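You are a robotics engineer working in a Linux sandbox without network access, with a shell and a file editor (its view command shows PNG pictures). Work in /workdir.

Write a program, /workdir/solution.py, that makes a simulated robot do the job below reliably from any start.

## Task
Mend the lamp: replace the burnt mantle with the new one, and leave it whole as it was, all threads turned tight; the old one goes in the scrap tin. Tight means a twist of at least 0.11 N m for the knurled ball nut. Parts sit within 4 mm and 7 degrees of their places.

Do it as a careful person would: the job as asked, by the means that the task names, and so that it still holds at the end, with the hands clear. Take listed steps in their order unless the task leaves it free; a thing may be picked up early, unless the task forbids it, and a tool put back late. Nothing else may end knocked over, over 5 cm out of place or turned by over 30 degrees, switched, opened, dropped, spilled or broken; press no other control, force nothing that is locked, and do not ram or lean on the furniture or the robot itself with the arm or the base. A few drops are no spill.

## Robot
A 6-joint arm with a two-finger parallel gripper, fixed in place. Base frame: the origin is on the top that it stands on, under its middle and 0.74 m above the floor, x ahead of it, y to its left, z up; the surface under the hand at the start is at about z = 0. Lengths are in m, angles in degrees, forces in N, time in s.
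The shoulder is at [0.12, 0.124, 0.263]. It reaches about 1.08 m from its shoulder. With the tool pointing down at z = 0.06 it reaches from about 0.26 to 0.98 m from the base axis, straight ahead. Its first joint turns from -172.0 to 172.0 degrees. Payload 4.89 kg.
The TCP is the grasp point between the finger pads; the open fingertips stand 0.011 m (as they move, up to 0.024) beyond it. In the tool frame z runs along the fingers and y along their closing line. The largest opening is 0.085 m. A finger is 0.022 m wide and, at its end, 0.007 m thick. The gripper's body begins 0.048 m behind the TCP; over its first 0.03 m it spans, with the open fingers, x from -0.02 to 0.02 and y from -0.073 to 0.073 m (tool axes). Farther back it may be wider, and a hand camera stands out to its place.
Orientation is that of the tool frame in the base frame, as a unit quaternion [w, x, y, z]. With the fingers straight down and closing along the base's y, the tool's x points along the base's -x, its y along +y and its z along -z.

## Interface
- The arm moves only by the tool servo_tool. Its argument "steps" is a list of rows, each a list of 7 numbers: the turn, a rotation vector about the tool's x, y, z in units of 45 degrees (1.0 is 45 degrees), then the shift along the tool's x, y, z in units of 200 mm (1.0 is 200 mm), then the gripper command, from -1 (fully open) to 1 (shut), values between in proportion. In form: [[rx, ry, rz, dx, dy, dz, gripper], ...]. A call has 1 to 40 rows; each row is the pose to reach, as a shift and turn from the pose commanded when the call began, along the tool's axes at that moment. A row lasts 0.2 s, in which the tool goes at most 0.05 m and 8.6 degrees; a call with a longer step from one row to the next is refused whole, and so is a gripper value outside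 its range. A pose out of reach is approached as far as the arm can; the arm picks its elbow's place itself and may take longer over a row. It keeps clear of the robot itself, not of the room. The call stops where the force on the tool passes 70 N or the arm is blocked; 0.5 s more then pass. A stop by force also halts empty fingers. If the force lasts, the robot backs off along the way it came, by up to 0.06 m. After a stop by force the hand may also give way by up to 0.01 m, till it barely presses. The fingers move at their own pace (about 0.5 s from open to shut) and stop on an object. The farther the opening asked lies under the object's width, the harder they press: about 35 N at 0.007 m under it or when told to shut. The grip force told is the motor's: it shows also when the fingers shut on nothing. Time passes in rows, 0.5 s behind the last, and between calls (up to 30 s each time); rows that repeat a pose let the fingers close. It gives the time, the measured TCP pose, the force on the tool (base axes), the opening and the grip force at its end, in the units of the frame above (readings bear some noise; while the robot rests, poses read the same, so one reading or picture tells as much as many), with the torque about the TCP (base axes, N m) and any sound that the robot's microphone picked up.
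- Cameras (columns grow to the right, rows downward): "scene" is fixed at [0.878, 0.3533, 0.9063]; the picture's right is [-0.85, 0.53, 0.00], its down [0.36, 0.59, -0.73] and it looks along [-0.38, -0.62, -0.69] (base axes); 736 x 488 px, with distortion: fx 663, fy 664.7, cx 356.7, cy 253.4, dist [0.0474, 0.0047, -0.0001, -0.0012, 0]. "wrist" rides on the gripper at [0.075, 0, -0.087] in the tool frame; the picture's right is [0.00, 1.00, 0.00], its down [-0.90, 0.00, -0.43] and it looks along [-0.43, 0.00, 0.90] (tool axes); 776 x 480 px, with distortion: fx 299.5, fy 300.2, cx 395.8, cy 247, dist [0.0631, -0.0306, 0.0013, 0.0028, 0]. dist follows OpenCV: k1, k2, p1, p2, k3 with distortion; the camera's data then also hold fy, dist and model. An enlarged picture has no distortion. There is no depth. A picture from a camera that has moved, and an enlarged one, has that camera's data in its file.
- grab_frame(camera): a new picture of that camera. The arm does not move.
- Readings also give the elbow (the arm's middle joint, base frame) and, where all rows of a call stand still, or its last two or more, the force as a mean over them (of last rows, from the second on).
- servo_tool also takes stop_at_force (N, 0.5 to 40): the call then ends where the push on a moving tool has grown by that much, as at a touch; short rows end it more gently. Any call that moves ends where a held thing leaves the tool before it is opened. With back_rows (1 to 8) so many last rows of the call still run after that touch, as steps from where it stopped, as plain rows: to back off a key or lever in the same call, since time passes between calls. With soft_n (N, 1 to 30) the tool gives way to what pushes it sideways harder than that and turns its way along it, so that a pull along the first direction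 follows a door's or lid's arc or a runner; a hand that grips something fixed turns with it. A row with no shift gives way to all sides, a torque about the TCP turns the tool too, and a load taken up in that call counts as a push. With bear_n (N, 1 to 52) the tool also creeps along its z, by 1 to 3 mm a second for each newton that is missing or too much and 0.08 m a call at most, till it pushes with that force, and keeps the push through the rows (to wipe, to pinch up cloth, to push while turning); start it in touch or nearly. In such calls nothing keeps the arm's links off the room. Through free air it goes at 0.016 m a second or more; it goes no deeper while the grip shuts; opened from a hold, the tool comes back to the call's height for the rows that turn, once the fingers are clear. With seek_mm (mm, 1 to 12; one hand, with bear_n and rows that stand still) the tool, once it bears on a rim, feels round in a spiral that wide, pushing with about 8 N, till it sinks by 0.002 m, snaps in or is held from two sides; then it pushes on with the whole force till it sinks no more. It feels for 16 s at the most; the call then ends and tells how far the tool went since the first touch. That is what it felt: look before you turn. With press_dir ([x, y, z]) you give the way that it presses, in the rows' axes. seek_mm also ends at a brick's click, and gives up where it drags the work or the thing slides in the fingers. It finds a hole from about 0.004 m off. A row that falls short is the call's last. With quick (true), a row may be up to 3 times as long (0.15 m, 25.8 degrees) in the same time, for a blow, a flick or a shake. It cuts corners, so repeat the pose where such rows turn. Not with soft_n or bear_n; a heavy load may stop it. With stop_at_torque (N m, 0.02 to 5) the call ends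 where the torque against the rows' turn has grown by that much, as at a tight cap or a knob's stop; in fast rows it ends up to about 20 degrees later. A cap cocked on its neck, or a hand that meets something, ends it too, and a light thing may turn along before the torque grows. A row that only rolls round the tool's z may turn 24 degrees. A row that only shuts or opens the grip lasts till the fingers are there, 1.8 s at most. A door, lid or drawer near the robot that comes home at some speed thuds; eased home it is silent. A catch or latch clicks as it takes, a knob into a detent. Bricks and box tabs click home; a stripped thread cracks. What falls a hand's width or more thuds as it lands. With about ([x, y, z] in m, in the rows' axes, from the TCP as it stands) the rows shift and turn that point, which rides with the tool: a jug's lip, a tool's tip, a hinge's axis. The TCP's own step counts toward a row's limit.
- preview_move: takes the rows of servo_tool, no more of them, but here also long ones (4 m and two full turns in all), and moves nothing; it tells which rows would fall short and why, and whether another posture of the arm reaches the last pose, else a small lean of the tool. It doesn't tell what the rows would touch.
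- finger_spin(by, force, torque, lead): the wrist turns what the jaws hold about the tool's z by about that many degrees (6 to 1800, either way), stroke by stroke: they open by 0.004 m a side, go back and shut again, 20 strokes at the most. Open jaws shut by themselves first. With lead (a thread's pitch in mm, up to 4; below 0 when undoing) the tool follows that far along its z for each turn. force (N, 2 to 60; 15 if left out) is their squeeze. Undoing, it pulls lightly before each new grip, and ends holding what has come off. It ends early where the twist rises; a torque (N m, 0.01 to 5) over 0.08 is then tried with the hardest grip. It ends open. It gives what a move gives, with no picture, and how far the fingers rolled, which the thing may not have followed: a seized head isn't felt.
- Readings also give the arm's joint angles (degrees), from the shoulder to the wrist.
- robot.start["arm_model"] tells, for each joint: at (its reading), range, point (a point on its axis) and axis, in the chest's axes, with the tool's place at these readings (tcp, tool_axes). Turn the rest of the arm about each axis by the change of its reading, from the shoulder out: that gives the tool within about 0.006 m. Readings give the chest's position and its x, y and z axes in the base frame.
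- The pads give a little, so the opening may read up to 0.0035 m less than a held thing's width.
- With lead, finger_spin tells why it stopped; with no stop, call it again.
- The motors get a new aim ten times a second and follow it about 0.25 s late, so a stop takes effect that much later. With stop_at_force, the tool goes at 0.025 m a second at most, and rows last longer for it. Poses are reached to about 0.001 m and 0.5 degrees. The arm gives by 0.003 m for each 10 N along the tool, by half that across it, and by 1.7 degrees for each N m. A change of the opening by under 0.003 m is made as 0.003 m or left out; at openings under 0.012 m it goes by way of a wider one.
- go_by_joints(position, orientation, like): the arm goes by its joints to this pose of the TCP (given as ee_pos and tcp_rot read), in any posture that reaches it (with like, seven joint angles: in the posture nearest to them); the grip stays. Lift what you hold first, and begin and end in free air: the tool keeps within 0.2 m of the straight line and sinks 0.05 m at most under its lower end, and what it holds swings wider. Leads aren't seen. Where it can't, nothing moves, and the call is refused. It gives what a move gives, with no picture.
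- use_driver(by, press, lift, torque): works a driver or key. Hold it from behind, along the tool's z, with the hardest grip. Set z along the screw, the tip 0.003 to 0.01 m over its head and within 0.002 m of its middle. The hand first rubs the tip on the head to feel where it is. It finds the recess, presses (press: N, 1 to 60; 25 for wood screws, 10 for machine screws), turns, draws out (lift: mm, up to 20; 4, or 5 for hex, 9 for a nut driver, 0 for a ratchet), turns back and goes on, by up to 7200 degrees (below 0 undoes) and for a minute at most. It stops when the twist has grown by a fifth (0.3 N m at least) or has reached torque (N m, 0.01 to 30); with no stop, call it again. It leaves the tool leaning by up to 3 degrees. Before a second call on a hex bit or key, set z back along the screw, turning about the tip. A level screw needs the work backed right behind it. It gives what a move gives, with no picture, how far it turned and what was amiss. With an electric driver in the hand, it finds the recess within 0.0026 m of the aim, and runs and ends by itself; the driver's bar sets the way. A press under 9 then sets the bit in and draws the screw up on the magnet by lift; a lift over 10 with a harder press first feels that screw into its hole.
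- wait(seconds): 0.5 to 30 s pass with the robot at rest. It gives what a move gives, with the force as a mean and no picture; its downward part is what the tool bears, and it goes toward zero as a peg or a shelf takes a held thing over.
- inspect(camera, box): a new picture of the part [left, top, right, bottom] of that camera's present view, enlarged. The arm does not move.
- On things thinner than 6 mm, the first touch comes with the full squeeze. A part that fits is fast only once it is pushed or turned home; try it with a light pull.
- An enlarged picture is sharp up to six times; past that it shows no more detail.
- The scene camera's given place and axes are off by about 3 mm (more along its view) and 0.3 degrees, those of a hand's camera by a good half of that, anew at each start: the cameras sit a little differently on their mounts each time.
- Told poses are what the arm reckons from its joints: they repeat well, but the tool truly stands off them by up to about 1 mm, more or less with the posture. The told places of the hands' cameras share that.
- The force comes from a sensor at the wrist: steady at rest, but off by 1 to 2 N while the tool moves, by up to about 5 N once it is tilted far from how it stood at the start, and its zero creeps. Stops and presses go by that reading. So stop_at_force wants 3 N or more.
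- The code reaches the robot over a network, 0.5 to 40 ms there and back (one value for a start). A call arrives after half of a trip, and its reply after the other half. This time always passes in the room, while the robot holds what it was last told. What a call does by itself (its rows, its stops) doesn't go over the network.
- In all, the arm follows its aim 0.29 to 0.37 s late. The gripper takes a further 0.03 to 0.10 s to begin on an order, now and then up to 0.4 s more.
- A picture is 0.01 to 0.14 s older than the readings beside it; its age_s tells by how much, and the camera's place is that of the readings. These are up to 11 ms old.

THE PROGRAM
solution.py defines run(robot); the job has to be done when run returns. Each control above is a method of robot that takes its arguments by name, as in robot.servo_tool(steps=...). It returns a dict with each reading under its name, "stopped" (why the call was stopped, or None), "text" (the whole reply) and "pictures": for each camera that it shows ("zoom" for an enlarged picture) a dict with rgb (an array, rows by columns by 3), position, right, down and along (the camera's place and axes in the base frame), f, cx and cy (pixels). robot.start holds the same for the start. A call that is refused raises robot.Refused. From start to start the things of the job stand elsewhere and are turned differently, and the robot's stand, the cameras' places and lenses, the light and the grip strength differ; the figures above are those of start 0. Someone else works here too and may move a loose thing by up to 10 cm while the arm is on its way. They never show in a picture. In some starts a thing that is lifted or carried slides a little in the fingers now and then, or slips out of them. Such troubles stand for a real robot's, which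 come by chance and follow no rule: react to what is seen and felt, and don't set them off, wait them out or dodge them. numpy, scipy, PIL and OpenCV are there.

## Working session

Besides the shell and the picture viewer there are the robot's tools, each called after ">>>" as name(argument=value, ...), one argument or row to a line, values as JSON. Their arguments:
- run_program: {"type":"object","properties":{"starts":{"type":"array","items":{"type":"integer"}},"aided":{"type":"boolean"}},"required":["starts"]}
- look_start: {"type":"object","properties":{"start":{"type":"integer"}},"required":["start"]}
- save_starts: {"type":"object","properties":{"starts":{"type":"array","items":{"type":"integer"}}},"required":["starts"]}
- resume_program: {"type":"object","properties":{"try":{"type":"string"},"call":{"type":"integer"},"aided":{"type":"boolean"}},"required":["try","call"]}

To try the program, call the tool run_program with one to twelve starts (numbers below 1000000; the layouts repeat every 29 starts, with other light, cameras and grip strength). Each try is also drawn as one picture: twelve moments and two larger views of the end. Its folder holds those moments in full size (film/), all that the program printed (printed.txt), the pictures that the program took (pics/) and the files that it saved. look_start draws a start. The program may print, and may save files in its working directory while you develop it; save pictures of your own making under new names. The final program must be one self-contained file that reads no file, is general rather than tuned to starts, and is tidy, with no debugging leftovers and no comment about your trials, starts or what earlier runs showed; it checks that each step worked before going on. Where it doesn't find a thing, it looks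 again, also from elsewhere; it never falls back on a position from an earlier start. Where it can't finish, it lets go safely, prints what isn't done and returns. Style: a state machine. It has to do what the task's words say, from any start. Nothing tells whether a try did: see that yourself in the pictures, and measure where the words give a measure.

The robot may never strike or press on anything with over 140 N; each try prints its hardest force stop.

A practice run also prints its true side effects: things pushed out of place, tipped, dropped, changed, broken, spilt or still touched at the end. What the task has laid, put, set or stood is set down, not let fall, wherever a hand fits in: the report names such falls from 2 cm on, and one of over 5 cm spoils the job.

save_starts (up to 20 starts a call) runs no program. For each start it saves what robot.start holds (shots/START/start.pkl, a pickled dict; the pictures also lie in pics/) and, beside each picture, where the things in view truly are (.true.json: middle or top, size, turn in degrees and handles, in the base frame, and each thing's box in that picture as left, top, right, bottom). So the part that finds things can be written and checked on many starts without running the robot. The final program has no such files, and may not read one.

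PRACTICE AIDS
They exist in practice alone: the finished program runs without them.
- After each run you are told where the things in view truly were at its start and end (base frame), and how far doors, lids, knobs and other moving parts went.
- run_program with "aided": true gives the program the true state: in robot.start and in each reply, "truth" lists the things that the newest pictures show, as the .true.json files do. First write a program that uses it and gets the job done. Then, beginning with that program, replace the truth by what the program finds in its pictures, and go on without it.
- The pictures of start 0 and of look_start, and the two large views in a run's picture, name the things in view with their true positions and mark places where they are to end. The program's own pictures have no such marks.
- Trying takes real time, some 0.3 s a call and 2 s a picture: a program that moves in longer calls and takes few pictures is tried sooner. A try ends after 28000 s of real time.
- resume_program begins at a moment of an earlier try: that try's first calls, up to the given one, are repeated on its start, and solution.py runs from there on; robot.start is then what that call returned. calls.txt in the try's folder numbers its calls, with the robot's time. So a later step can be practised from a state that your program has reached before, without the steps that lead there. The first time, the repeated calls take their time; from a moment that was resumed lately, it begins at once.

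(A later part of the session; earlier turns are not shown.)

```bash
cd /workdir && sed -n 1,330p src/6_job.py
```

```text
# ---------------------------------------------------------------- the job

class Site(Enum):
    TABLE = "set aside"
    TIN = "put in the scrap tin"
    LAMP = "fitted to the lamp"


class State(Enum):
    FIND_LAMP = auto()
    SURVEY = auto()
    LOCATE = auto()
    UNSCREW = auto()
    PICK = auto()
    RIGHT = auto()
    NUDGE = auto()
    TURN_OVER = auto()
    PARK = auto()
    DISCARD = auto()
    SEAT = auto()
    SCREW = auto()
    NEXT_ORDER = auto()
    RECOVER = auto()
    GIVE_UP = auto()
    WITHDRAW = auto()
    END = auto()


ORDERS = ((NUT, Site.TABLE), (COVER, Site.TABLE), (HOOD, Site.TABLE), (GLOBE, Site.TABLE),
          (BURNT, Site.TIN), (NEW, Site.LAMP),
          (GLOBE, Site.LAMP), (HOOD, Site.LAMP), (COVER, Site.LAMP), (NUT, Site.LAMP))
STATES_PER_ORDER = 30
STROKE = 320.0
SHOVE = 0.09
TIGHT = 0.16    # N m; leaves a margin over the twist asked for
POKES = [np.zeros(3)] + [bearing(a) * r for r in (1.0, 2.0) for a in (0, 180, 60, 240, 120, 300)]


class Job:
    """The state machine: each State is a method of the same name that returns the next State."""

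    def __init__(self, robot):
        self.robot, self.arm = robot, Arm(robot)
        self.orders = list(ORDERS)
        self.states_left = STATES_PER_ORDER
        self.withdrawals = 0
        self.views = []
        self.table = None
        self.lamp = None        # foot of the lamp's axis
        self.trust = 0.0        # weight of the sightings that gave it; 0 if it is in doubt
        self.peg = None         # from there to the burnt mantle's peg
        self.places = {}        # feet of the things that are off the lamp
        self.turned = dict.fromkeys((COVER, HOOD, GLOBE), 0.0)
        self.homes = {}         # headings at which parts were taken off the lamp
        self.foot = None        # of the present part, as last seen
        self.lie = None         # its match if it has fallen over
        self.slipped = False    # it has left the fingers, and has not been taken up since
        self.upset = False      # something has fallen, so no part is taken to be upright
        self.tight = False

    def run(self):
        state = State.FIND_LAMP
        while state is not State.END:
            self.states_left -= 1
            if self.states_left == 0:
                state = State.GIVE_UP
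            try:
                state = getattr(self, state.name.lower())()
            except (Setback, self.robot.Refused) as setback:
                print(f"{state.name}, {self.part.name}: {setback}")
                self.note_loss()
                if state not in (State.GIVE_UP, State.WITHDRAW):
                    state = State.RECOVER
                else:
                    self.withdrawals += 1
                    state = State.WITHDRAW if self.withdrawals < 4 else State.END
        for part, site in self.orders:
            print(f"Not done: the {part.name} is not {site.value}.")
        if not self.orders:
            print("The lamp is mended and the burnt mantle is in the scrap tin.")

    @property
    def part(self):
        return (self.orders or ORDERS[-1:])[0][0]

    @property
    def goal(self):
        return self.orders[0][1]

    # -- states

    def find_lamp(self):
        """Find the lamp roughly, in the first pictures or else in a sweep over the arm's reach."""
        if not self.views:
            start = self.robot.start
            self.views = [View(start["pictures"]["scene"]),
                          View(start["pictures"]["wrist"], start["ee_pos"], start["width"])]
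        else:
            azimuth = 45.0 * ((len(self.views) - 1) % 3 - 1)
            self.views.append(self.overview(bearing(azimuth) * 0.65, azimuth))
        places = grid_round(np.zeros(3), 1.0, 0.01)
        scores = sum(lamp_likeness(view, places) for view in self.views)
        if scores.max() < 0.6:
            return State.FIND_LAMP
        self.lamp = peaks(places, scores, 1, 0.1)[0]
        self.map_table()
        return State.SURVEY

    def survey(self):
        """View the lamp and the table from opposite sides; that also calibrates the camera."""
        arm = self.arm
        arm.mount, sightings = np.zeros(6), []
        first = angle_of(self.lamp) + np.copysign(90, wrap(arm.heading - angle_of(self.lamp)))
        for heading, close in ((first, False), (first, True), (first + 180, True), (first + 180, False)):
            view = self.lamp_view(heading) if close else self.overview(self.lamp + UP * 0.15, heading)
            place = spot(view, CLOSED_LAMP, self.lamp, 0.13, rough=True)
            if place is None or (sightings and apart(place, self.lamp) > 0.012):
                raise Setback("the lamp is not where it seemed to be")
            self.lamp = place
            sightings.append((view, place))
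        for parts, reach in (((HOOD,), 0.0035), ((HOOD, COVER, NUT), 0.002)):
            arm.mount = calibrate([[(view, fit(view, (part.outlines[0] + [0, part.seat],), place, reach=reach,
                                               shift=(0.01, 0.01, 0.004))) for view, place in sightings]
                                   for part in parts])
            sightings = [(view, spot(view, CLOSED_LAMP, place, 0.01, rough=True))
                         for view, place in sightings]
            if any(place is None for _, place in sightings):
                raise Setback("the views of the lamp do not agree")
        self.lamp = np.mean([place for _, place in sightings[1:3]], axis=0)
        self.views += [sightings[0][0], sightings[3][0]]
        self.trust = 1.0
        self.map_table()
        for thing in (NEW, TIN):
            self.places[thing] = self.search(thing)
        self.states_left = STATES_PER_ORDER
        return State.LOCATE

    def locate(self):
        """See where the present part is, and choose what it needs."""
        part = self.part
        if not self.trust:
            self.see_lamp()
        looks = [self.see_on_table, self.see_on_lamp]
        for look in looks if part in self.places else looks[::-1]:
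            self.foot = look(part)
            if self.foot is not None:
                break
        else:
            raise Setback("it is nowhere to be seen")
        if look == self.see_on_table:
            self.places[part], self.tight = self.foot, False
            if self.lie:
                return State.TURN_OVER if part is HOOD else State.RIGHT
            return State.NEXT_ORDER if self.goal is Site.TABLE else State.PICK
        self.places.pop(part, None)
        seated = self.goal is Site.LAMP and abs(self.foot[2] - part.seat) < 0.0025
        if part is not NUT:
            return State.NEXT_ORDER if seated and not self.slipped else State.PICK
        if self.goal is Site.LAMP and not self.tight:
            return State.SCREW
        return State.NEXT_ORDER if seated else State.UNSCREW

    def unscrew(self):
        """Undo the nut stroke by stroke, till it follows a light pull."""
        arm, foot, lead = self.arm, self.foot, PITCH * STROKE / 360
        self.tight = False
        for _ in range(10):
            self.take_nut(foot, STROKE / 2)
            arm.roll(-STROKE, -lead)
            foot = foot + UP * lead
            hold = Hold(NUT, arm, foot)
            if foot[2] > NUT.entry - 2.5 * PITCH and self.comes_free():
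                arm.hold = hold
                return State.PARK
        raise Setback("it does not come off")

    def pick(self):
        """Grip the part and lift it clear of what guides it."""
        arm, part, foot = self.arm, self.part, self.foot
        heading = self.stance(part, foot)
        if heading is None:
            raise Setback("the arm has no room to get at it")
        arm.set_jaws(part.opening)
        arm.go(part.grip_place(foot, heading), heading, part.tilt)
        arm.grasp(part)
        arm.hold, start, self.slipped = Hold(part, arm, foot), arm.place, False
        self.homes.setdefault(part, heading)
        self.note_turn(part, -heading)
        lift = 0.01 if part in self.places else part.entry - part.seat + 0.01
        if arm.move(start + UP * lift, step=0.003, force=8):
            arm.move(start, step=0.003, force=8)
            self.let_go()
            raise Setback("it sticks")
        arm.rise()
        return {Site.TABLE: State.PARK, Site.TIN: State.DISCARD, Site.LAMP: State.SEAT}[self.goal]

    def right(self):
        """Take up a part that has fallen over, so that parking it turns it upright or towards that."""
        arm, part, obstacles = self.arm, self.part, self.obstacles((self.part,))
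        ways = Righting.ways(part, self.lie)
        way = self.roomiest(ways, [way.pose for way in ways], [0.06 * (way.angle == 0) for way in ways],
                            obstacles, -0.003 if part.small else -0.04)
        if way is None and part.small:
            return State.NUDGE
        if way is None:
            raise Setback("the arm has no room to get at it")
        arm.set_jaws(way.jaws.opening)
        arm.go(way.approach, way.heading, way.tilt)
        if arm.move(way.place, step=0.003, force=4) and np.linalg.norm(arm.place - way.place) > 0.005:
            arm.bumps.append((way.place, way.heading))
            arm.move(way.approach, step=0.005)
            raise Setback("something is in the hand's way")
        arm.grasp(way.jaws)
        arm.hold = Hold(part, arm, way.foot, way.axes, way.jaws)
        arm.rise()
        return State.PARK

    def nudge(self):
        """With shut fingers, push a small fallen part out from where it can't be gripped."""
        arm, part, lengthwise = self.arm, self.part, angle_of(self.lie.axes[:, 2])
        room, shoves, poses, costs = self.table.room()[1], [], [], []
        for by, side, tilt in product(range(0, 360, 30), (-90, 90), (-25, 0, 25)):
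            way, heading = bearing(lengthwise + by), lengthwise + by + side
            tip = self.foot - way * (part.height / 2 + 0.018) + UP * (0.004 + 0.011 * abs(bearing(tilt)[1]))
            poses.append((tip - tool_axes(heading, tilt)[:, 2] * tip_reach(0.0), heading, tilt))
            shoves.append((poses[-1], way * SHOVE))
            end = np.argmin(apart(self.table.cells, self.foot + way * SHOVE))
            costs.append(0.01 * abs(bearing(by)[1]) - 0.2 * min(room.flat[end], 0.06))
        shove = self.roomiest(shoves, poses, costs, self.obstacles((part,)))
        if shove is None:
            raise Setback("the arm has no room to get at it")
        arm.set_jaws(0.0)
        arm.go(*shove[0])
        start = arm.place
        arm.move(start + shove[1], step=0.003, force=4)
        self.places[part] = at_height(self.foot + arm.place - start, 0.0)
        arm.rise()
        return State.LOCATE

    def turn_over(self):
        """Pinch the upturned hood by its brim from aslant, roll the hand over and lay the hood down."""
        arm, gap, tilt = self.arm, 0.022, -60
        poses = [(self.foot + bearing(heading) * (HOOD.radius - 0.017) + UP * 0.022
                  - tool_axes(heading, tilt)[:, 2] * tip_reach(gap), heading, tilt)
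                 for heading in range(0, 360, 15)]
        poses = [pose for pose in poses if abs(abs(Posture(*pose).roll[0]) - 90) > 15]
        pose = self.roomiest(poses, poses, 0.0, self.obstacles((HOOD,)), 0.04)
        if pose is None:
            return State.RIGHT
        brim, heading, _ = pose
        out, high = bearing(heading), at_height(brim, OVER_ALL + HOOD.radius)
        arm.set_jaws(gap)
        arm.go(high, heading, tilt)
        plain = arm.roll_joint
        try:
            arm.roll_to(plain - 90)     # tries the turn while the hand is empty
            arm.roll_to(plain + 90)
            if arm.glide(brim + out * 0.035 + UP * 0.02, force=6):
                raise Setback("something is in the hand's way")
            arm.glide(brim + out * 0.035, force=3)
            arm.glide(brim, force=6)
            arm.set_jaws(0.0)
            if arm.glide(high, force=15) or arm.reading["width"] < 0.0008:
                raise Setback("the jaws did not hold its brim")
            arm.roll_to(plain - 90, pace=9.0)
            arm.glide(brim + UP * HOOD.radius, force=6)
            arm.glide(brim, force=3)
            arm.set_jaws(gap)
            arm.glide(brim + out * 0.015, force=6)
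            arm.glide(arm.place + out * 0.045, force=6)
        except Setback:
            arm.bumps.append((brim, heading))
            raise
        finally:
            arm.set_jaws(gap)
            arm.glide(high, force=15)
            arm.roll_to(plain)
        return State.LOCATE

    def park(self):
        """Stand the held part on a free patch of the table."""
        part = self.arm.hold.part
        foot, heading = self.parking_place(part)
        try:
            self.set_down(foot, heading)
        except Setback:
            self.table.forbid(foot)
            raise
        self.places[part] = foot
        view = self.overview(foot, heading)
        self.table.add(view)
        there = spot(view, part, foot, 0.01, rough=True) is not None
        return State.NEXT_ORDER if there and self.goal is Site.TABLE and not self.slipped else State.LOCATE

    def discard(self):
        """Stand the burnt mantle in the tin."""
        tin = self.see_on_table(TIN)
        if tin is None:
            raise Setback("the scrap tin is nowhere to be seen")
        self.places[TIN] = tin
        self.set_down(tin + UP * TIN_FLOOR, self.arm.heading)
        self.places[BURNT] = tin
        view = self.table_view(TIN, tin)
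        tin = spot(view, TIN, tin, 0.03)
        if tin is not None:
            patches = grid_round(tin + UP * 0.025, 0.021, 0.003)[..., None, :] + RING[::9] * 0.007
            if view.share("black", patches).max() > 0.9:
                return State.NEXT_ORDER
        return State.LOCATE

    def seat(self):
        """Look at the lamp and the hold, and lower the part to its seat."""
        arm, part = self.arm, self.part
        self.places.pop(part, None)
        view = self.see_lamp()
        if part is NEW and not self.note_peg(view, PEG):
            raise Setback("the bare peg is not to be seen")
        heading, hold = self.lamp_heading(), arm.hold
        if not hold.is_sound:
            raise Setback("it has slid too far in the fingers")
        tilt = 0.0 if part is NUT else hold.upright_tilt
        if not self.lower_in(self.lamp + (self.peg if part is NEW else 0), heading, tilt):
            hold.misses += 1
            if hold.misses == 3:
                raise Setback("it does not go down to its seat")
            arm.rise()
            return State.SEAT
        if part is NUT:
            return State.SCREW
        self.let_go()
```

```bash
cd /workdir && sed -n 330,700p src/6_job.py
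```

```text
        self.let_go()
        return State.LOCATE

    def screw(self):
        """Run the nut down stroke by stroke and turn it tight."""
        arm, lead = self.arm, PITCH * STROKE / 360
        foot = at_height(self.lamp, (arm.place + arm.axes @ arm.hold.offset if arm.hold else self.foot)[2])
        for _ in range(9):
            hold = arm.hold
            if not hold:
                self.take_nut(foot, -STROKE / 2)
            pace = 9.0 if hold or foot[2] < NUT.seat + 2 * PITCH else 18.0
            before = arm.roll_joint
            stopped = arm.roll(STROKE, lead + (0.0005 if hold else 0.0), pace, stop_at_torque=0.07)
            foot[2] = max(foot[2] - PITCH * (arm.roll_joint - before) / 360, NUT.seat)
            if hold and self.comes_free():
                raise Setback("the thread did not take")
            arm.hold = None
            if stopped and foot[2] < NUT.seat + 2.5 * PITCH and self.tighten(foot):
                self.tight = True
                arm.release(NUT)
                arm.rise()
                return State.LOCATE
        raise Setback("it does not come tight")

    def next_order(self):
        part, site = self.orders.pop(0)
        print(f"The {part.name} is {site.value}.")
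        self.states_left, self.slipped = STATES_PER_ORDER, False
        return State.LOCATE if self.orders else State.WITHDRAW

    def recover(self):
        """Get the hand clear; a part that it still holds is stood on the table to be taken anew."""
        arm, self.trust = self.arm, 0.0
        if not arm.hold:
            arm.loosen(self.part)
        arm.rise()
        if TIN not in self.places:
            return State.FIND_LAMP
        return State.PARK if arm.hold else State.LOCATE

    def give_up(self):
        if self.arm.hold:
            self.set_down(*self.parking_place(self.arm.hold.part))
        return State.WITHDRAW

    def withdraw(self):
        arm = self.arm
        if arm.hold:
            arm.move(at_height(arm.place, 0.02), step=0.003, force=4)
            self.let_go()
        arm.loosen(self.part)
        arm.rise(0.38)
        return State.END

    # -- looking

    def map_table(self):
        self.table = Table(self.lamp)
        for view in self.views:
            self.table.add(view)
        self.arm.wall = self.table.wall()

    def overview(self, point, heading):
        self.arm.go(*self.arm.viewpoint(point, SURVEY_HEIGHT, heading))
        return self.arm.look()

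    def lamp_view(self, heading):
        arm = self.arm
        tilt = arm.hold.part.tilt if arm.hold else 0.0
        level = 0.19 if HOOD not in self.places and not (arm.hold and self.part is HOOD) else 0.14
        arm.go(*arm.viewpoint(self.lamp + UP * level, arm.travel_height, heading, tilt))
        return arm.look(np.concatenate([self.lamp + RING * 0.078 + UP * z for z in (0.1, level)]
                                       + [self.lamp + RING * 0.015 + UP * 0.25]))

    def table_view(self, thing, foot):
        """An enlarged view of a thing on the table, from low down where the arm has room."""
        arm, part = self.arm, self.part
        heading = self.stance(part, foot, thing)
        heading, middle = arm.heading if heading is None else heading, foot + UP * thing.height * 0.7
        pose = arm.viewpoint(middle, thing.height + (0.11 if arm.hold else 0.075), heading, part.tilt)
        if thing is GLOBE or self.arm_room(*pose, self.obstacles((part, thing)))[0] < 0.015:
            pose = arm.viewpoint(middle, arm.travel_height, heading)
        arm.go(*pose)
        return arm.look(middle + RING * (thing.radius + 0.035))

    def sides(self, point):
        return [angle_of(point) + side for side in (90, -90, 10, 150)]

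    def search(self, thing):
        """The rough place of the new mantle or the tin, with more views if those at hand don't show it."""
        for heading in self.sides(self.lamp):
            guesses = colour_guesses(self.views, thing, self.lamp, 0.55)
            for guess in guesses:
                if apart(guess, self.lamp) > 0.07 and self.table.is_amid(guess, thing.radius + 0.04):
                    return guess
            self.views.append(self.overview(self.lamp + bearing(heading) * 0.22, heading + 180))
            self.table.add(self.views[-1])
        raise Setback(f"the {thing.name} is nowhere to be seen")

    def see_on_table(self, thing):
        """The foot of a thing that stands on the table, from close by; None if it is not found."""
        for guess in self.leads(thing):
            for _ in range(3):
                foot = self.recognise(self.table_view(thing, guess), thing, guess)
                if foot is None:
                    break
                if apart(foot, guess) < 0.018:
                    return foot
                guess = foot
        return None

    def leads(self, thing):
        """Places worth a close look: where the thing was left, then where it shows from all round."""
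        arm = self.arm
        last = at_height(self.places.get(thing, arm.place), 0.0)
        if thing in self.places and not (self.slipped and thing is self.part and not arm.hold):
            yield last
        span = 0.4 if self.upset and thing is not TIN else 0.2
        aims = [(last + bearing(heading) * span / 2, heading + 180) for heading in self.sides(last)]
        for point, heading in [(last, arm.heading)] + aims:
            view = self.overview(point, heading)
            self.table.add(view)
            guesses = guesses_for(view, thing, last, span)
            if thing in FALLEN:
                guesses = guesses_for(view, FALLEN[thing].patch, last, span) + guesses
            others = [self.lamp] + [foot for other, foot in self.places.items()
                                    if other is not thing and {thing, other} != {BURNT, TIN}]
            for guess in guesses:
                if apart(others, guess).min() > 0.02 and apart(guess, self.lamp) > 0.06:
                    others.append(guess)
                    view = arm.look(guess + UP * thing.height * 0.7 + RING * (thing.radius + 0.035))
                    foot = self.recognise(view, thing, guess)
                    if foot is not None:
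                        yield foot
                        break

    def recognise(self, view, thing, guess):
        """The place of the thing near guess, or None; notes how it lies if it has fallen over."""
        foot, self.lie = spot(view, thing, guess, 0.03), None
        if thing in FALLEN and (foot is None or self.upset):
            matches = standing(view, thing, guess, 0.03) + lying(view, thing, guess, 0.03)
            match = best_match(view, thing, matches)
            if match and match.lean > 20:
                foot, self.lie = at_height(match.place + match.axes[:, 2] * thing.height / 2, 0.0), match
        return foot

    def see_lamp(self):
        """A close view of the lamp, which is looked for if it has been moved."""
        arm = self.arm
        for heading in [None] + ([arm.heading] if arm.hold else self.sides(self.lamp)):
            if heading is None or self.note_lamp(self.overview(self.lamp + UP * 0.15, heading), 0.15, 0.01):
                view = self.lamp_view(self.lamp_heading())
                seen = self.note_lamp(view, 0.025, 0.1 if arm.hold else 1.0)
                if seen or (arm.hold and heading is not None):
                    return view
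        raise Setback("the lamp is nowhere to be seen")

    def note_lamp(self, view, span, weight):
        """Find the lamp within span, and weigh that against earlier sightings unless it has moved."""
        matches = []
        for form in (CLOSED_LAMP, OPEN_LAMP):
            guesses = ring_guesses(view, form, self.lamp, span, 8)
            fits = [fit(view, form.outlines, guess, reach=0.0012) for guess in [self.lamp] + guesses]
            matches += [best_match(view, form, fits[:1], 0.55), best_match(view, form, fits[1:], 0.7)]
        match = max(filter(None, matches), key=lambda match: match.support, default=None)
        if match:
            self.trust = weight + (self.trust / 2 if apart(match.place, self.lamp) < 0.003 else 0.0)
            self.lamp = self.lamp + (at_height(match.place, 0.0) - self.lamp) * weight / self.trust
        return match is not None

    def note_peg(self, view, thing, z=0.0):
        """Find the peg that is bare or bears this thing; tells whether there is one."""
        feet = self.lamp + RING * PEG_OUT + UP * z
        shares = view.share(thing.colour, feet[:, None] + thing.core)
        shares = ndimage.uniform_filter1d(shares, 7, mode="wrap")
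        guesses = feet.take(np.argmax(shares) + np.arange(-3, 4), axis=0, mode="wrap")
        match = best_match(view, thing, [fit(view, thing.outlines, guess, reach=0.0015) for guess in guesses])
        if match:
            self.peg = at_height(match.place - self.lamp, 0.0)
        return match is not None

    def see_on_lamp(self, part):
        """The foot of a part that is on the lamp, seated or not; None if it is not there."""
        view = self.see_lamp()
        if part is BURNT:
            return self.lamp + self.peg + UP * part.seat if self.note_peg(view, part, part.seat) else None
        if part is NEW:
            matches = [fit(view, part.outlines, self.lamp + self.peg + UP * part.seat, reach=0.002)]
        else:
            across = 0.0004 if part is NUT else 0.003
            shift = (across, across, 0.003)
            matches = [fit(view, part.outlines, self.lamp + UP * z, reach=0.002, shift=shift)
                       for z in np.arange(part.seat, part.entry + 0.004, 0.004)]
        match = best_match(view, part, matches)
        return match and match.place

    # -- planning

    def obstacles(self, without):
        """Points on all that stands about, but for these things."""
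        things = dict(self.places)
        known = [OWN_STAND, (self.lamp, HOOD.radius)]
        known += [(foot, thing.radius) for thing, foot in things.items()]
        points = [self.table.clutter(known, self.arm.wall)]
        if OPEN_LAMP not in without:
            points += [self.lamp + RING[::3] * radius + UP * z for radius, z in LAMP_BULK]
            things = {part: self.lamp + UP * part.seat for part in (GLOBE, HOOD, COVER, NUT)} | things
        for thing, foot in things.items():
            if thing not in without:
                points += [foot + RING[::3] * thing.radius + UP * z
                           for z in np.arange(thing.height, 0, -0.03)]
        return cKDTree(np.concatenate(points))

    def arm_room(self, places, heading, tilt, obstacles):
        """The room left round the arm when it has come down on these places; -1 if it can't."""
        low, high = (Posture(poses, heading, tilt, self.arm.wall)
                     for poses in (places, places * [1, 1, 0] + UP * (OVER_ALL + self.part.grip[2])))
        gaps = (obstacles.query(low.centres, distance_upper_bound=0.14)[0] - low.radii).min(axis=1)
        room = np.minimum(np.minimum(gaps, low.wall_gap), 0.07 - low.cramp / 2)
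        return np.where(low.sound & high.sound, room, -1.0)

    def roomiest(self, choices, poses, costs, obstacles, least=-0.04):
        """The choice whose pose has the most room for its cost, or None if none has enough."""
        arm = self.arm
        room = np.array([self.arm_room(*pose, obstacles)[0] for pose in poses])
        bumps = np.array([sum(apart(place, pose[0]) < 0.06 and abs(wrap(heading - pose[1])) < 25
                              for place, heading in arm.bumps) for pose in poses])
        room = room - 0.03 * bumps
        best = [k for k in np.argsort(costs - room) if room[k] > least]
        clear = (k for k in best if not arm.meets_itself(*poses[k]))
        return choices[next(clear, best[0])] if best else None

    def stance(self, part, foot, site=None):
        """The heading at which the arm has room to hold the part at this foot; None if there is none.

        Mantles on the lamp are held from outside; other parts go back the way round that they were.
        """
        arm, on_lamp = self.arm, apart(foot, self.lamp) < 0.04
        wanted, turns = arm.heading, np.arange(-180, 180, 15)
        costs = 0.00005 * np.abs(turns)
        if on_lamp and part in (BURNT, NEW):
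            wanted, turns = angle_of(self.lamp - foot), np.arange(-16, 17, 4)
            costs = 0.0005 * np.abs(turns)
        elif part in self.turned and part in self.homes:
            wanted = -self.turned[part] if arm.hold else self.homes[part] + self.turned[part]
            costs = costs + 0.04 * (turns != 0)
        poses = [(part.grip_place(foot, heading), heading, part.tilt) for heading in wanted + turns]
        return self.roomiest(wanted + turns, poses, costs,
                             self.obstacles((part, site, OPEN_LAMP if on_lamp else None)))

    def lamp_heading(self):
        arm, part = self.arm, self.part
        if not arm.hold:
            return arm.heading
        if part is NUT:
            return self.wound_heading(-STROKE / 2)
        heading = self.stance(part, self.lamp + (self.peg if part is NEW else 0) + UP * part.seat)
        if heading is None:
            raise Setback("the arm has no room at the lamp")
        return heading

    def wound_heading(self, roll):
        return Posture(self.lamp + UP * 0.26, 0.0, 0.0).roll[0] - roll

    def parking_place(self, part):
        """A foot and heading near the hand with free table round the part and room for the arm."""
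        feet = self.table.cells[::2, ::2].reshape(-1, 3)
        ever, of_late = (room[::2, ::2].ravel() - part.radius for room in self.table.room())
        others = {**self.places, CLOSED_LAMP: self.lamp}
        gap = np.min([apart(feet, foot) - thing.radius - part.radius
                      for thing, foot in others.items() if thing is not part], axis=0)
        awkward = (np.maximum(np.abs(apart(feet, [0, 0]) - 0.61) - 0.13, 0)
                   + np.maximum(0.25 - self.arm.wall.gap(feet), 0) / 2)
        merit = (np.minimum(gap, 0.1) + np.minimum(ever, 0.08) + np.minimum(of_late, 0.03)
                 - 0.25 * apart(feet, self.arm.place) - awkward)
        merit[(ever < 0.025) | (gap < 0.035)] = -np.inf
        chosen = np.argsort(-merit)[:300]
        obstacles, turns, hold = self.obstacles((part,)), np.arange(-180, 180, 30), self.arm.hold
        scores = np.array([merit[chosen] - 0.0001 * abs(by)
                           + 2 * self.arm_room(*hold.pose_for(feet[chosen], self.arm.heading + by), obstacles)
                           for by in turns])
        k, n = np.unravel_index(np.argmax(scores), scores.shape)
        if scores[k, n] < -1:
            raise Setback("there is no free place on the table")
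        return feet[chosen[n]], self.arm.heading + turns[k]

    # -- handling

    def note_loss(self):
        """A part that has left the fingers is to be looked for beneath them."""
        arm = self.arm
        if arm.hold and not arm.grips(arm.hold.jaws):
            part, foot = arm.hold.part, at_height(arm.place + arm.axes @ arm.hold.offset, 0.0)
            self.note_turn(part, arm.heading)
            self.places[part], arm.hold = foot, None
            self.slipped = self.upset = True
            if apart(foot, self.lamp) < 0.04:
                del self.places[part]

    def note_turn(self, part, degrees):
        if part in self.turned:
            self.turned[part] += degrees

    def let_go(self):
        arm, hold = self.arm, self.arm.hold
        self.note_turn(hold.part, arm.heading)
        arm.release(hold.jaws)
        arm.rise(arm.place[2] + 0.07 if arm.place[2] < 0.12 else None)

    def set_down(self, foot, heading):
        """Lower the held part till it stands, and let go of it."""
        arm = self.arm
        place, heading, tilt = arm.hold.pose_for(foot, heading)
        arm.go(place + UP * 0.025, heading, tilt)
        if not arm.move(place - UP * 0.007, step=0.002, force=3):
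            raise Setback("nothing bears it there")
        if arm.place[2] > place[2] + 0.013 and not arm.hold.balks:
            arm.hold.balks += 1
            raise Setback("something is in its way there")
        self.let_go()

    def lower_in(self, centre, heading, tilt):
        """Lower the held part over its rod or peg or into its tray; tells whether it went down.

        After each miss it feels round for the way more widely.
        """
        arm, part = self.arm, self.arm.hold.part
        seated = at_height(centre, part.seat) - tool_axes(heading, tilt) @ arm.hold.offset
        depth = part.entry - part.seat
        arm.go(seated + UP * (depth + 0.014), heading, tilt)
        for poke in POKES[:1 + 6 * arm.hold.misses]:
            place = seated + facing(heading) @ poke * (0.003 if part is GLOBE else 0.0015)
            arm.move(place + UP * (depth + 0.008), heading, tilt)
            free = arm.feel("contact_force", 2)
            for _ in range(4):
                touched = arm.move(place - UP * 0.004, step=0.001 if part is NUT else 0.0015, force=4)
                gap = arm.place[2] - seated[2]
                if not touched:
                    raise Setback("nothing bears it on the lamp")
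                if gap < 0.002 or (part is NUT and gap < depth + 0.002):
                    return True
                if gap > depth - 0.0005:
                    break
                push = (arm.feel("contact_force", 2) - free) * [1, 1, 0]
                place = place + push / max(np.linalg.norm(push), 1.0) * 0.0005
                arm.move(at_height(place, arm.place[2] + 0.0005))
            if gap < 0.4 * depth:
                return True
            arm.move(at_height(place, seated[2] + depth + 0.008), step=0.005)
        return False

    def take_nut(self, foot, roll):
        """Grip the nut on the lamp anew, with the roll joint wound to this angle."""
        arm, heading = self.arm, self.wound_heading(roll)
        arm.set_jaws(NUT.opening)
        place = NUT.grip_place(foot, heading)
        if apart(arm.place, place) < 0.005:
            arm.roll_to(roll)
            arm.move(place, heading, 0.0)
        else:
            arm.go(place, heading)
        arm.grasp(NUT)

    def comes_free(self):
        return not self.arm.move(self.arm.place + UP * 0.005, step=0.0006, force=3)

    def tighten(self, foot):
        """Turn the nut on by small steps while bearing down on it; tells whether it came tight."""
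        arm = self.arm
        arm.set_jaws(NUT.opening)
```

```bash
cd /workdir && cat runs/029_start101/printed.txt | head -60; echo ------; cat runs/029_start109/printed.txt | head -60; cat sh.sh; cat dbg.py
```

```text
The ball nut is set aside.
The rain cover is set aside.
The hood is set aside.
The globe is set aside.
The burnt mantle is put in the scrap tin.
The new mantle is fitted to the lamp.
SEAT, globe: the arm would meet the robot's body
SEAT, globe: the arm would meet the robot's body
PICK, globe: it sticks
PICK, globe: the jaws did not close on the globe
SEAT, globe: the arm would meet the robot's body
SEAT, globe: the arm would meet the robot's body
SEAT, globe: the arm would meet the robot's body
Not done: the globe is not fitted to the lamp.
Not done: the hood is not fitted to the lamp.
Not done: the rain cover is not fitted to the lamp.
Not done: the ball nut is not fitted to the lamp.
------
The ball nut is set aside.
PARK, rain cover: it left the fingers
LOCATE, rain cover: it is nowhere to be seen
LOCATE, rain cover: it is nowhere to be seen
LOCATE, rain cover: it is nowhere to be seen
LOCATE, rain cover: it is nowhere to be seen
LOCATE, rain cover: it is nowhere to be seen
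LOCATE, rain cover: it is nowhere to be seen
LOCATE, rain cover: it is nowhere to be seen
LOCATE, rain cover: it is nowhere to be seen
LOCATE, rain cover: it is nowhere to be seen
LOCATE, rain cover: it is nowhere to be seen
LOCATE, rain cover: it is nowhere to be seen
LOCATE, rain cover: it is nowhere to be seen
LOCATE, rain cover: it is nowhere to be seen
Not done: the rain cover is not set aside.
Not done: the hood is not set aside.
Not done: the globe is not set aside.
Not done: the burnt mantle is not put in the scrap tin.
Not done: the new mantle is not fitted to the lamp.
Not done: the globe is not fitted to the lamp.
Not done: the hood is not fitted to the lamp.
Not done: the rain cover is not fitted to the lamp.
Not done: the ball nut is not fitted to the lamp.
#!/bin/bash
# sh.sh run 'start regex' nlines [width]
awk -v p="$2" -v n="$3" '$0~p&&!s{s=1} s&&k++<n' runs/$1/log.txt | sed 's/the force on the tool changed by as much as was asked.*/TOUCH/; s/; the commanded pose.*//; s/stop_at_//; s/{.camera.: .wrist.,\?//; s/out of reach, approached as far as the arm can/OOR/' | cut -c1-${4:-200}


# ---- development logging
import time as _t, traceback as _tb, pickle as _pk
_T0=_t.time(); _f=open('log.txt','w'); _truth={}; _N=[0]
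np.set_printoptions(precision=1,suppress=True,linewidth=200)
def _log(*a): print(*a,file=_f,flush=True)
def _mm(v): return None if v is None else np.round(np.asarray(v,float)*1e3,1).tolist()
_names={'ball nut':'knurled ball nut','rain cover':'rain cover','hood':'lamp hood','globe':'glass globe','burnt mantle':'burnt mantle','new mantle':'new mantle','lamp':'camp lamp base','scrap tin':'scrap tin'}
def _tr(name):
    t=_truth.get(_names.get(name)); return t and ('T',t.get('centre'),t.get('yaw'),t.get('tilt'),t.get('foot_top_z'))
class _Robot:
    def __init__(s,r): s.r=r; s.start=r.start; s.Refused=r.Refused
    def __getattr__(s,n):
        def call(**kw):
            _N[0]+=1; o=getattr(s.r,n)(**kw); t=o.get('truth')
            if t:
                for x in (t.get('things',t) if isinstance(t,dict) else t): _truth[x['name']]=x
            if n=='servo_tool':
                ex=[l[:150] for l in o['text'].split('\n') if not l.startswith(('chest','elbow','time_s','ee_pos','tcp_rot','contact_force','torque','width','grip_force','joint','mean force','stops so','hardest'))]
                _log('   #%d'%_N[0],'t',o['time_s'],'n',len(kw['steps']),{k:v for k,v in kw.items() if k!='steps'} or '',_mm(o['ee_pos']),'j6',o['joint angles'][6],'F',o['contact_force'],'Tz',o['torque'][2],'w',o['width'],o['grip_force'],*ex)
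            elif n=='preview_move':
                if 'body' in o['text']: _log('  #%d'%_N[0],'preview',o['text'][:120])
            else: _log('  #%d'%_N[0],n,kw,'wall %.0f'%(_t.time()-_T0))
            return o
        return call
def _wrap(cls,name,show):
    f=getattr(cls,name)
    def g(s,*a,**k):
        r=f(s,*a,**k); show(s,r,*a); return r
    setattr(cls,name,g)
def _state(name):
    f=getattr(Job,name)
    def g(s):
        _log('==',name,s.part.name,'call',_N[0],'t',s.arm.reading['time_s'],'wall %.0f'%(_t.time()-_T0))
        try: return f(s)
        except Exception as e: _log('!! ',repr(e)); raise
    setattr(Job,name,g)
for _s in State:
    if _s is not State.END: _state(_s.name.lower())
_wrap(Job,'survey',lambda s,r:_log(' mount',_mm(s.arm.mount[:3]),np.round(np.degrees(s.arm.mount[3:]),2).tolist(),'lamp',_mm(s.lamp),_tr('lamp'),s.arm.wall,{k.name:_mm(v) for k,v in s.places.items()}))
_wrap(Job,'note_lamp',lambda s,r,*a:_log(' lamp',r,_mm(s.lamp),_tr('lamp')))
_wrap(Job,'note_peg',lambda s,r,*a:_log(' peg',r,_mm(s.peg),None if s.peg is None else '%.1f deg'%angle_of(s.peg)))
_wrap(Job,'see_on_lamp',lambda s,r,p:_log(' on lamp',p.name,_mm(r),_tr(p.name)))
_wrap(Job,'see_on_table',lambda s,r,p:_log(' on table',p.name,_mm(r),_tr(p.name)))
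_wrap(Job,'parking_place',lambda s,r,p:_log(' parking',p.name,_mm(r[0]),round(r[1]),'room %.3f'%s.arm_room(*s.arm.hold.pose_for(*r),s.obstacles((p,)))[0]))
_wrap(Job,'stance',lambda s,r,p,f,site=None:_log(' stance',p.name,r and round(r),'turned',s.turned.get(p),'room %.3f'%s.arm_room(p.grip_place(f,r or 0),r or 0,p.tilt,s.obstacles((p,site,OPEN_LAMP if apart(f,s.lamp)<0.04 else None)))[0]))
_wrap(Job,'recognise',lambda s,r,v,t,g:_log(' recognise',t.name,'guess',_mm(g),'->',_mm(r),s.lie and ('lean %.0f az %.0f sup %.2f'%(s.lie.lean,angle_of(s.lie.axes[:,2]),s.lie.support)),_tr(t.name)))
_wrap(Job,'roomiest',lambda s,r,c,poses,costs,ob,*a:isinstance(c[0],Righting) and _log(' ways',[(round(w.angle),round(w.heading),round(w.tilt),'%.3f'%s.arm_room(*p,ob)[0],'*'*(w is r)) for w,p in zip(c,poses)]))
_wrap(Job,'roomiest',lambda s,r,c,poses,costs,ob,*a:isinstance(c[0],tuple) and len(c[0])==2 and r and _log(' shove',_mm(r[0][0]),round(r[0][1]),r[0][2],_mm(r[1]),'%.3f'%s.arm_room(*r[0],ob)[0]))
_wrap(Job,'roomiest',lambda s,r,c,poses,costs,ob,*a:c is poses and _log(' brims',[(round(p[1]),'%.3f'%s.arm_room(*p,ob)[0],'*'*(p is r)) for p in poses if s.arm_room(*p,ob)[0]>-1]))
_wrap(Hold,'watch',lambda s,r,v:_log(' hold',s.part.name,s.seen,'off nominal',_mm(facing(angle_of(v.tool[:,1])-90).T@v.tool@s.offset+s.part.grip),'lean',np.round(np.degrees((facing(angle_of(v.tool[:,1])-90).T@v.tool@s.axes)[:2,2]),1).tolist(),'centre',_mm(v.tcp+v.tool@(s.offset+s.axes[:,2]*s.part.height/2)),_tr(s.part.name)))
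_bm=best_match
def best_match(view,thing,matches,least=0.6):
    r=_bm(view,thing,matches,least); _log('  match',thing.name,[(round(float(m.support),2),round(float(view.share(thing.colour,m.place+thing.core@m.axes.T)),2)) for m in (matches if len(matches)<12 else sorted(matches,key=lambda m:-m.support)[:6])]); return r
_look=Arm.look; _poses=[]
def _lk(s,points=None):
    h=s.hold and (s.hold.part.name,s.hold.offset.copy(),s.hold.axes.copy())
    v=_look(s,points); _poses.append(dict(call=_N[0],tcp=s.place,width=s.reading['width'],mount=s.mount,hold=h,truth=dict(_truth))); _pk.dump(_poses,open('poses.pkl','wb')); return v
Arm.look=_lk
def run(robot):
    try: Job(_Robot(robot)).run()
    except Exception: _log(_tb.format_exc()); print(_tb.format_exc()[-700:])
```

```bash
cd /workdir && sed -n 700,760p src/6_job.py; grep -n "^==\|^!!" runs/029_start101/log.txt | sed -n 30,80p
```

```text
        arm.set_jaws(NUT.opening)
        zero, twists = arm.feel("torque", 4)[2], []
        self.take_nut(foot, 0.0)
        arm.roll(0.0, 0.0015)
        for _ in range(20):
            arm.roll(2.5)
            twists.append(arm.reading["torque"][2] - zero)
            if np.sum(np.array(twists) > TIGHT) == 3 or twists[-1] > 1.6 * TIGHT:
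                return True
        return False


def run(robot):
    Job(robot).run()
305:== seat globe call 194 t 411.4 wall 606
309:!!  Setback("the arm would meet the robot's body")
310:== recover globe call 197 t 416.1 wall 617
311:== park globe call 197 t 416.1 wall 617
324:== locate globe call 207 t 442.3 wall 656
340:== pick globe call 214 t 449.5 wall 666
348:== seat globe call 221 t 467.8 wall 680
352:!!  Setback("the arm would meet the robot's body")
353:== recover globe call 224 t 471.9 wall 685
354:== park globe call 224 t 471.9 wall 685
369:== locate globe call 236 t 506.4 wall 732
385:== pick globe call 243 t 513.1 wall 744
395:!!  Setback('it sticks')
396:== recover globe call 252 t 531.1 wall 762
398:== locate globe call 253 t 533.0 wall 764
414:== pick globe call 260 t 539.1 wall 775
421:!!  Setback('the jaws did not close on the globe')
422:== recover globe call 266 t 554.2 wall 788
424:== locate globe call 267 t 556.6 wall 789
453:== pick globe call 282 t 569.3 wall 829
461:== seat globe call 289 t 587.6 wall 846
467:!!  Setback("the arm would meet the robot's body")
468:== recover globe call 294 t 598.1 wall 859
469:== park globe call 294 t 598.1 wall 859
482:== locate globe call 304 t 624.9 wall 893
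498:== pick globe call 311 t 633.7 wall 903
506:== seat globe call 318 t 651.9 wall 933
510:!!  Setback("the arm would meet the robot's body")
511:== recover globe call 321 t 655.9 wall 939
512:== park globe call 321 t 655.9 wall 939
525:== locate globe call 331 t 681.6 wall 963
541:== pick globe call 338 t 690.1 wall 970
549:== seat globe call 345 t 708.3 wall 985
553:!!  Setback("the arm would meet the robot's body")
554:== give_up globe call 348 t 712.0 wall 990
562:== withdraw globe call 354 t 733.0 wall 1011
```

View /workdir/runs/029_start101/film.png

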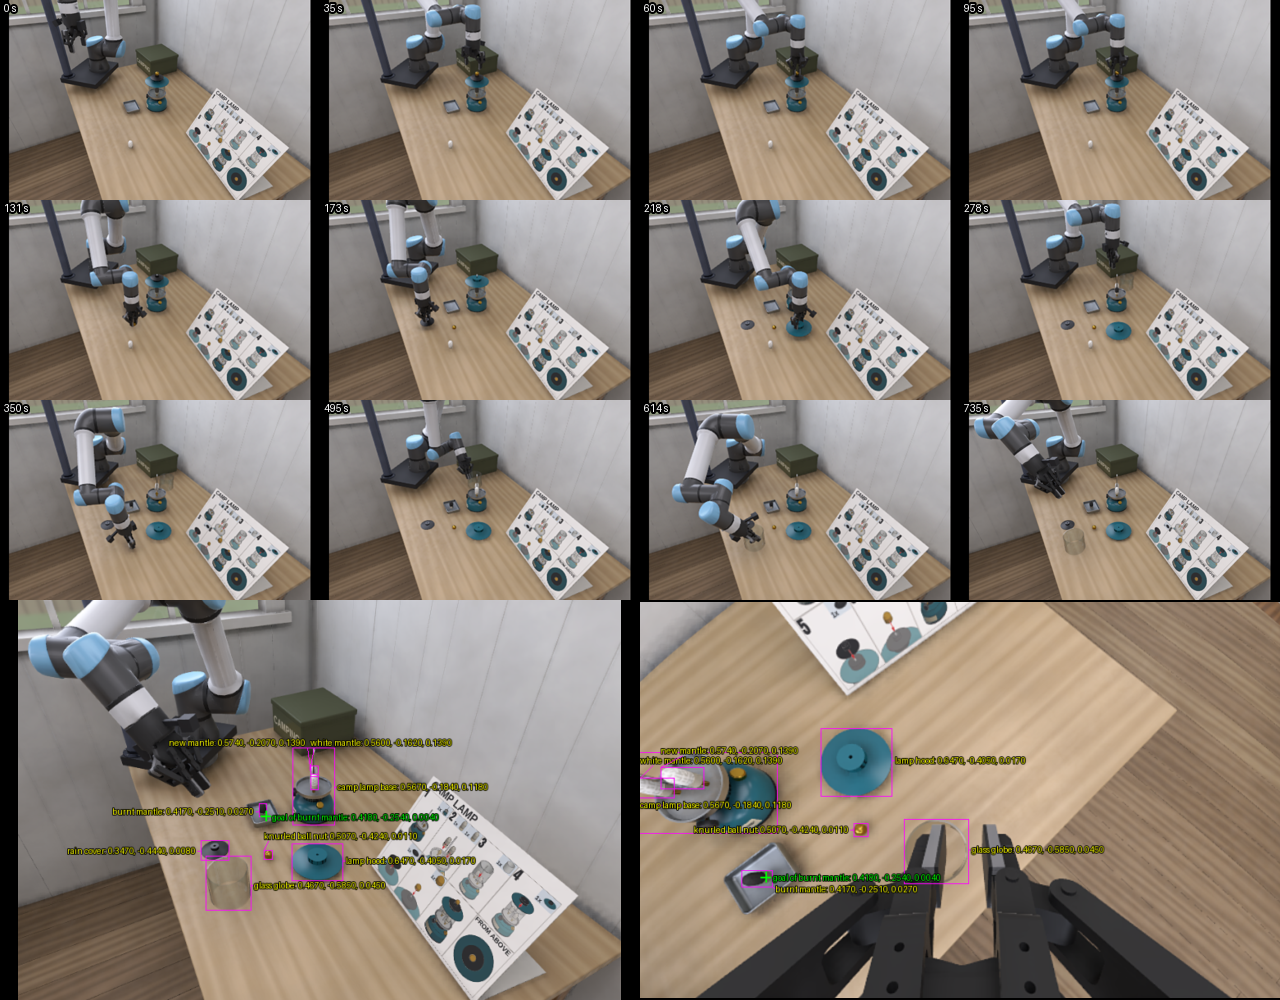

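```bash
cd /workdir && sed -n '170,215p;285,325p' runs/029_start101/log.txt | cut -c1-330
```

```text
   #107 t 234.4 n 2  [540.2, -177.9, 309.6] j6 158.6 F [0.9, -0.5, -0.3] Tz -0.01 w 0.0201 0.0
   #108 t 236.2 n 6  [551.0, -231.3, 309.9] j6 150.8 F [0.7, 0.9, 0.5] Tz -0.11 w 0.0201 0.0
   #109 t 241.8 n 9 {'stop_at_force': 6} [550.3, -230.6, 190.5] j6 150.8 F [0.6, 0.5, 0.3] Tz -0.07 w 0.0201 0.0
   #110 t 242.8 n 2  [550.0, -231.0, 189.9] j6 151.2 F [1.0, 0.8, 0.7] Tz -0.06 w 0.0201 0.0
   #111 t 244.4 n 2  [549.9, -231.1, 189.9] j6 151.2 F [0.9, -0.1, 0.8] Tz -0.05 w 0.0061 39.9
   #112 t 246.6 n 8 {'stop_at_force': 8} [550.1, -231.0, 208.1] j6 151.2 F [0.4, 0.8, -1.5] Tz -0.1 w 0.0061 39.6
   #113 t 248.7 n 7  [550.3, -231.1, 386.6] j6 151.2 F [0.9, 1.0, -1.4] Tz -0.12 w 0.0061 39.8
== park globe call 113 t 248.7 wall 433
 parking globe [567.0, 55.7, 0.0] 226 room 0.069
   #114 t 251.3 n 9  [598.0, 18.0, 386.7] j6 110.1 F [1.2, -0.9, -1.4] Tz 0.09 w 0.0061 39.7
   #115 t 262.9 n 19 {'stop_at_force': 6} [598.6, 17.5, 117.0] j6 110.2 F [1.0, -0.4, -1.3] Tz 0.05 w 0.0061 39.5
   #116 t 263.9 n 2  [599.0, 17.4, 117.6] j6 109.7 F [1.2, -0.4, -1.6] Tz 0.06 w 0.0061 40.2
   #117 t 267.5 n 18 {'stop_at_force': 3} [598.3, 18.3, 91.8] j6 109.8 F [0.8, -0.1, -0.1] Tz 0.02 w 0.0061 39.7 stopped in row 16: the force on the tool changed by as much as was asked; the commanded pose now lies on the row's line, as far along as the tool got
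   #118 t 268.8 n 2  [598.3, 18.3, 91.8] j6 109.8 F [1.1, 0.0, 0.2] Tz 0.03 w 0.0201 0.1
   #119 t 270.1 n 4  [597.8, 18.0, 161.6] j6 109.7 F [1.0, 0.2, -0.3] Tz 0.0 w 0.0201 0.0
   #120 t 272.0 n 6  [597.6, 17.2, 310.7] j6 109.6 F [1.2, -0.7, -1.4] Tz 0.05 w 0.0201 0.1
   #121 t 273.8 n 6  [585.6, 73.9, 460.1] j6 127.2 F [0.8, -0.4, -0.6] Tz 0.0 w 0.0201 0.1
   #122 t 274.8 n 2  [585.1, 74.7, 460.1] j6 127.8 F [0.8, -0.4, -0.7] Tz -0.01 w 0.0201 0.1
  #123 grab_frame {'camera': 'wrist'} wall 466
  match globe [(0.59, 1.0), (0.59, 1.0), (0.61, 1.0), (0.61, 1.0), (0.61, 1.0), (0.61, 1.0), (0.58, 1.0), (0.58, 1.0)]
== next_order globe call 123 t 274.8 wall 467
== locate burnt mantle call 123 t 274.8 wall 467
   #124 t 277.9 n 10  [545.4, -204.9, 310.5] j6 97.0 F [0.4, 0.3, -0.3] Tz -0.01 w 0.0201 0.0
   #125 t 278.9 n 2  [548.3, -203.7, 309.7] j6 97.1 F [0.7, 0.2, -0.1] Tz 0.0 w 0.0201 0.1
  #126 inspect {'camera': 'wrist', 'box': [221, 48, 569, 262]} wall 474
  match lamp [(0.15, 0.0)]
  match lamp [(0.24, 0.0), (0.23, 0.0), (0.22, 0.0), (0.22, 0.0), (0.27, 0.0), (0.22, 0.0), (0.17, 0.0), (0.24, 0.0)]
  match lamp [(1.0, 1.0)]
  match lamp [(1.0, 1.0), (0.35, 1.0), (0.38, 1.0), (0.44, 1.0), (0.45, 1.0), (0.45, 1.0), (0.49, 1.0), (0.43, 1.0)]
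 lamp True [566.9, -184.7, 0.0] None
  match burnt mantle [(0.3, 0.7), (0.32, 0.88), (0.97, 1.0), (0.97, 1.0), (0.49, 1.0), (0.19, 0.75), (0.17, 0.7)]
 peg True [7.4, -22.7, 0.0] -71.9 deg
 on lamp burnt mantle [574.3, -207.3, 116.0] None
== pick burnt mantle call 126 t 278.9 wall 475
 stance burnt mantle 108 turned None room 0.070
   #128 t 280.6 n 2  [548.2, -203.7, 309.6] j6 97.1 F [0.6, 0.1, -0.1] Tz -0.01 w 0.036 0.0
   #129 t 284.7 n 17  [561.4, -205.9, 310.1] j6 -28.3 F [0.0, 0.4, -0.1] Tz -0.03 w 0.036 0.1
   #130 t 288.5 n 16  [574.1, -207.4, 309.9] j6 -147.8 F [0.4, -0.3, -0.4] Tz -0.01 w 0.036 0.1
   #131 t 295.7 n 12 {'stop_at_force': 6} [574.2, -207.6, 149.6] j6 -147.3 F [0.8, -0.4, 0.0] Tz 0.02 w 0.036 0.1
   #132 t 296.7 n 2  [574.2, -207.6, 149.6] j6 -147.8 F [0.6, -0.3, 0.0] Tz 0.01 w 0.036 0.1
   #133 t 298.1 n 2  [574.2, -207.6, 149.6] j6 -147.8 F [0.2, -0.2, 0.4] Tz 0.01 w 0.0224 19.3
   #134 t 300.5 n 9 {'stop_at_force': 8} [574.7, -207.5, 171.6] j6 -147.5 F [0.3, -0.4, -1.4] Tz -0.03 w 0.0224 19.0
   #135 t 302.5 n 7  [574.0, -207.3, 328.7] j6 -147.8 F [0.8, 0.0, -0.8] Tz 0.02 w 0.0224 19.5
== discard burnt mantle call 135 t 302.5 wall 495
 stance burnt mantle 48 turned None room 0.070
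   #137 t 305.1 n 9  [427.9, -234.6, 328.1] j6 -105.7 F [1.0, -0.6, -0.9] Tz 0.0 w 0.0224 19.1
 on lamp new mantle [574.5, -207.3, 116.0] None
== next_order new mantle call 181 t 382.4 wall 585
== locate globe call 181 t 382.4 wall 585
 stance globe -134 turned -300.0329405987652 room 0.069
   #183 t 387.1 n 17  [568.0, -51.0, 309.3] j6 -4.3 F [0.2, -0.1, -0.8] Tz 0.01 w 0.0357 0.1
   #184 t 390.9 n 16  [557.6, 46.1, 309.9] j6 124.2 F [0.6, -0.6, -0.6] Tz 0.0 w 0.0357 0.1
   #185 t 391.9 n 2  [557.6, 46.1, 309.9] j6 123.9 F [0.2, -0.4, 0.0] Tz 0.0 w 0.0357 0.1
  #186 inspect {'camera': 'wrist', 'box': [246, 64, 547, 250]} wall 592
  match globe [(1.0, 1.0), (0.33, 1.0), (0.36, 1.0), (0.33, 1.0)]
 recognise globe guess [567.0, 55.7, 0.0] -> [567.0, 55.2, 0.0] None None
 on table globe [567.0, 55.2, 0.0] None
== pick globe call 186 t 391.9 wall 592
 stance globe -134 turned -300.0329405987652 room 0.068
   #188 t 393.4 n 2  [557.6, 46.0, 309.8] j6 123.9 F [0.3, -0.3, -0.3] Tz 0.0 w 0.0197 0.0
   #189 t 395.2 n 6  [599.5, 17.5, 310.5] j6 109.5 F [0.5, 0.0, -0.2] Tz -0.03 w 0.0197 0.0
   #190 t 404.8 n 16 {'stop_at_force': 6} [598.5, 17.6, 91.7] j6 109.5 F [1.2, -0.1, 0.1] Tz 0.04 w 0.0197 0.0
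   #191 t 405.8 n 2  [598.5, 17.6, 91.7] j6 110.1 F [1.3, -0.5, -0.2] Tz 0.08 w 0.0197 0.1
   #192 t 407.0 n 2  [598.5, 17.5, 91.8] j6 110.1 F [1.2, -0.6, 0.5] Tz 0.04 w 0.0061 40.4
   #193 t 408.6 n 5 {'stop_at_force': 8} [598.6, 17.9, 102.1] j6 110.1 F [1.4, -0.3, -2.0] Tz 0.06 w 0.0061 39.4
   #194 t 411.4 n 11  [597.0, 18.1, 386.7] j6 110.0 F [0.9, -0.4, -1.7] Tz 0.01 w 0.0061 39.4
== seat globe call 194 t 411.4 wall 606
 stance globe 166 turned -165.86371989818718 room 0.070
   #196 t 414.9 n 17  [229.2, -323.9, 389.1] j6 70.9 F [0.9, 0.9, -1.1] Tz -0.11 w 0.0061 40.2 out of reach, approached as far as the arm can: row 14 (row 14: the arm would meet the robot's body; short by 0.013 m and 1.0 degrees)
   #197 t 416.1 n 3  [270.3, -294.1, 389.5] j6 72.3 F [0.5, 0.6, -1.6] Tz -0.07 w 0.0061 40.3
!!  Setback("the arm would meet the robot's body")
== recover globe call 197 t 416.1 wall 617
== park globe call 197 t 416.1 wall 617
 parking globe [487.0, 15.7, 0.0] -178 room 0.069
   #198 t 419.0 n 10  [484.0, -34.0, 386.4] j6 147.9 F [1.1, -0.4, -1.0] Tz 0.01 w 0.0061 39.6
   #199 t 430.6 n 19 {'stop_at_force': 6} [482.9, -34.1, 117.5] j6 147.8 F [0.6, 0.1, -0.9] Tz -0.02 w 0.0061 40.3
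   #200 t 431.6 n 2  [483.8, -32.9, 116.6] j6 148.0 F [0.3, -0.1, -1.1] Tz -0.02 w 0.0061 39.6
   #201 t 435.0 n 17 {'stop_at_force': 3} [484.1, -33.7, 92.2] j6 148.6 F [-0.4, -0.1, 1.5] Tz -0.01 w 0.0061 39.7 stopped in row 14: the force on the tool changed by as much as was asked; the commanded pose now lies on the row's line, as far along as the tool got
   #202 t 436.2 n 2  [484.1, -33.7, 92.2] j6 148.6 F [0.0, 0.1, 0.3] Tz -0.02 w 0.0201 0.0
   #203 t 437.6 n 4  [483.2, -33.2, 162.2] j6 148.6 F [1.0, 0.3, -0.5] Tz -0.07 w 0.0201 0.0
   #204 t 439.4 n 6  [483.5, -33.5, 309.7] j6 148.4 F [1.0, 0.4, -0.2] Tz -0.08 w 0.0201 0.1
   #205 t 441.3 n 6  [513.0, 17.7, 460.0] j6 161.4 F [0.5, -0.4, -1.0] Tz -0.02 w 0.0201 0.1
   #206 t 442.3 n 2  [514.2, 18.0, 459.8] j6 161.2 F [0.0, 0.0, -0.6] Tz 0.01 w 0.0201 0.1
  #207 grab_frame {'camera': 'wrist'} wall 655
  match globe [(0.6, 1.0), (0.6, 1.0), (0.62, 1.0), (0.62, 1.0), (0.62, 1.0), (0.62, 1.0), (0.53, 1.0), (0.53, 1.0)]
== locate globe call 207 t 442.3 wall 656
   #208 t 444.9 n 8  [538.9, -187.5, 310.4] j6 139.8 F [0.6, 0.7, 0.4] Tz 0.0 w 0.0201 0.0
```

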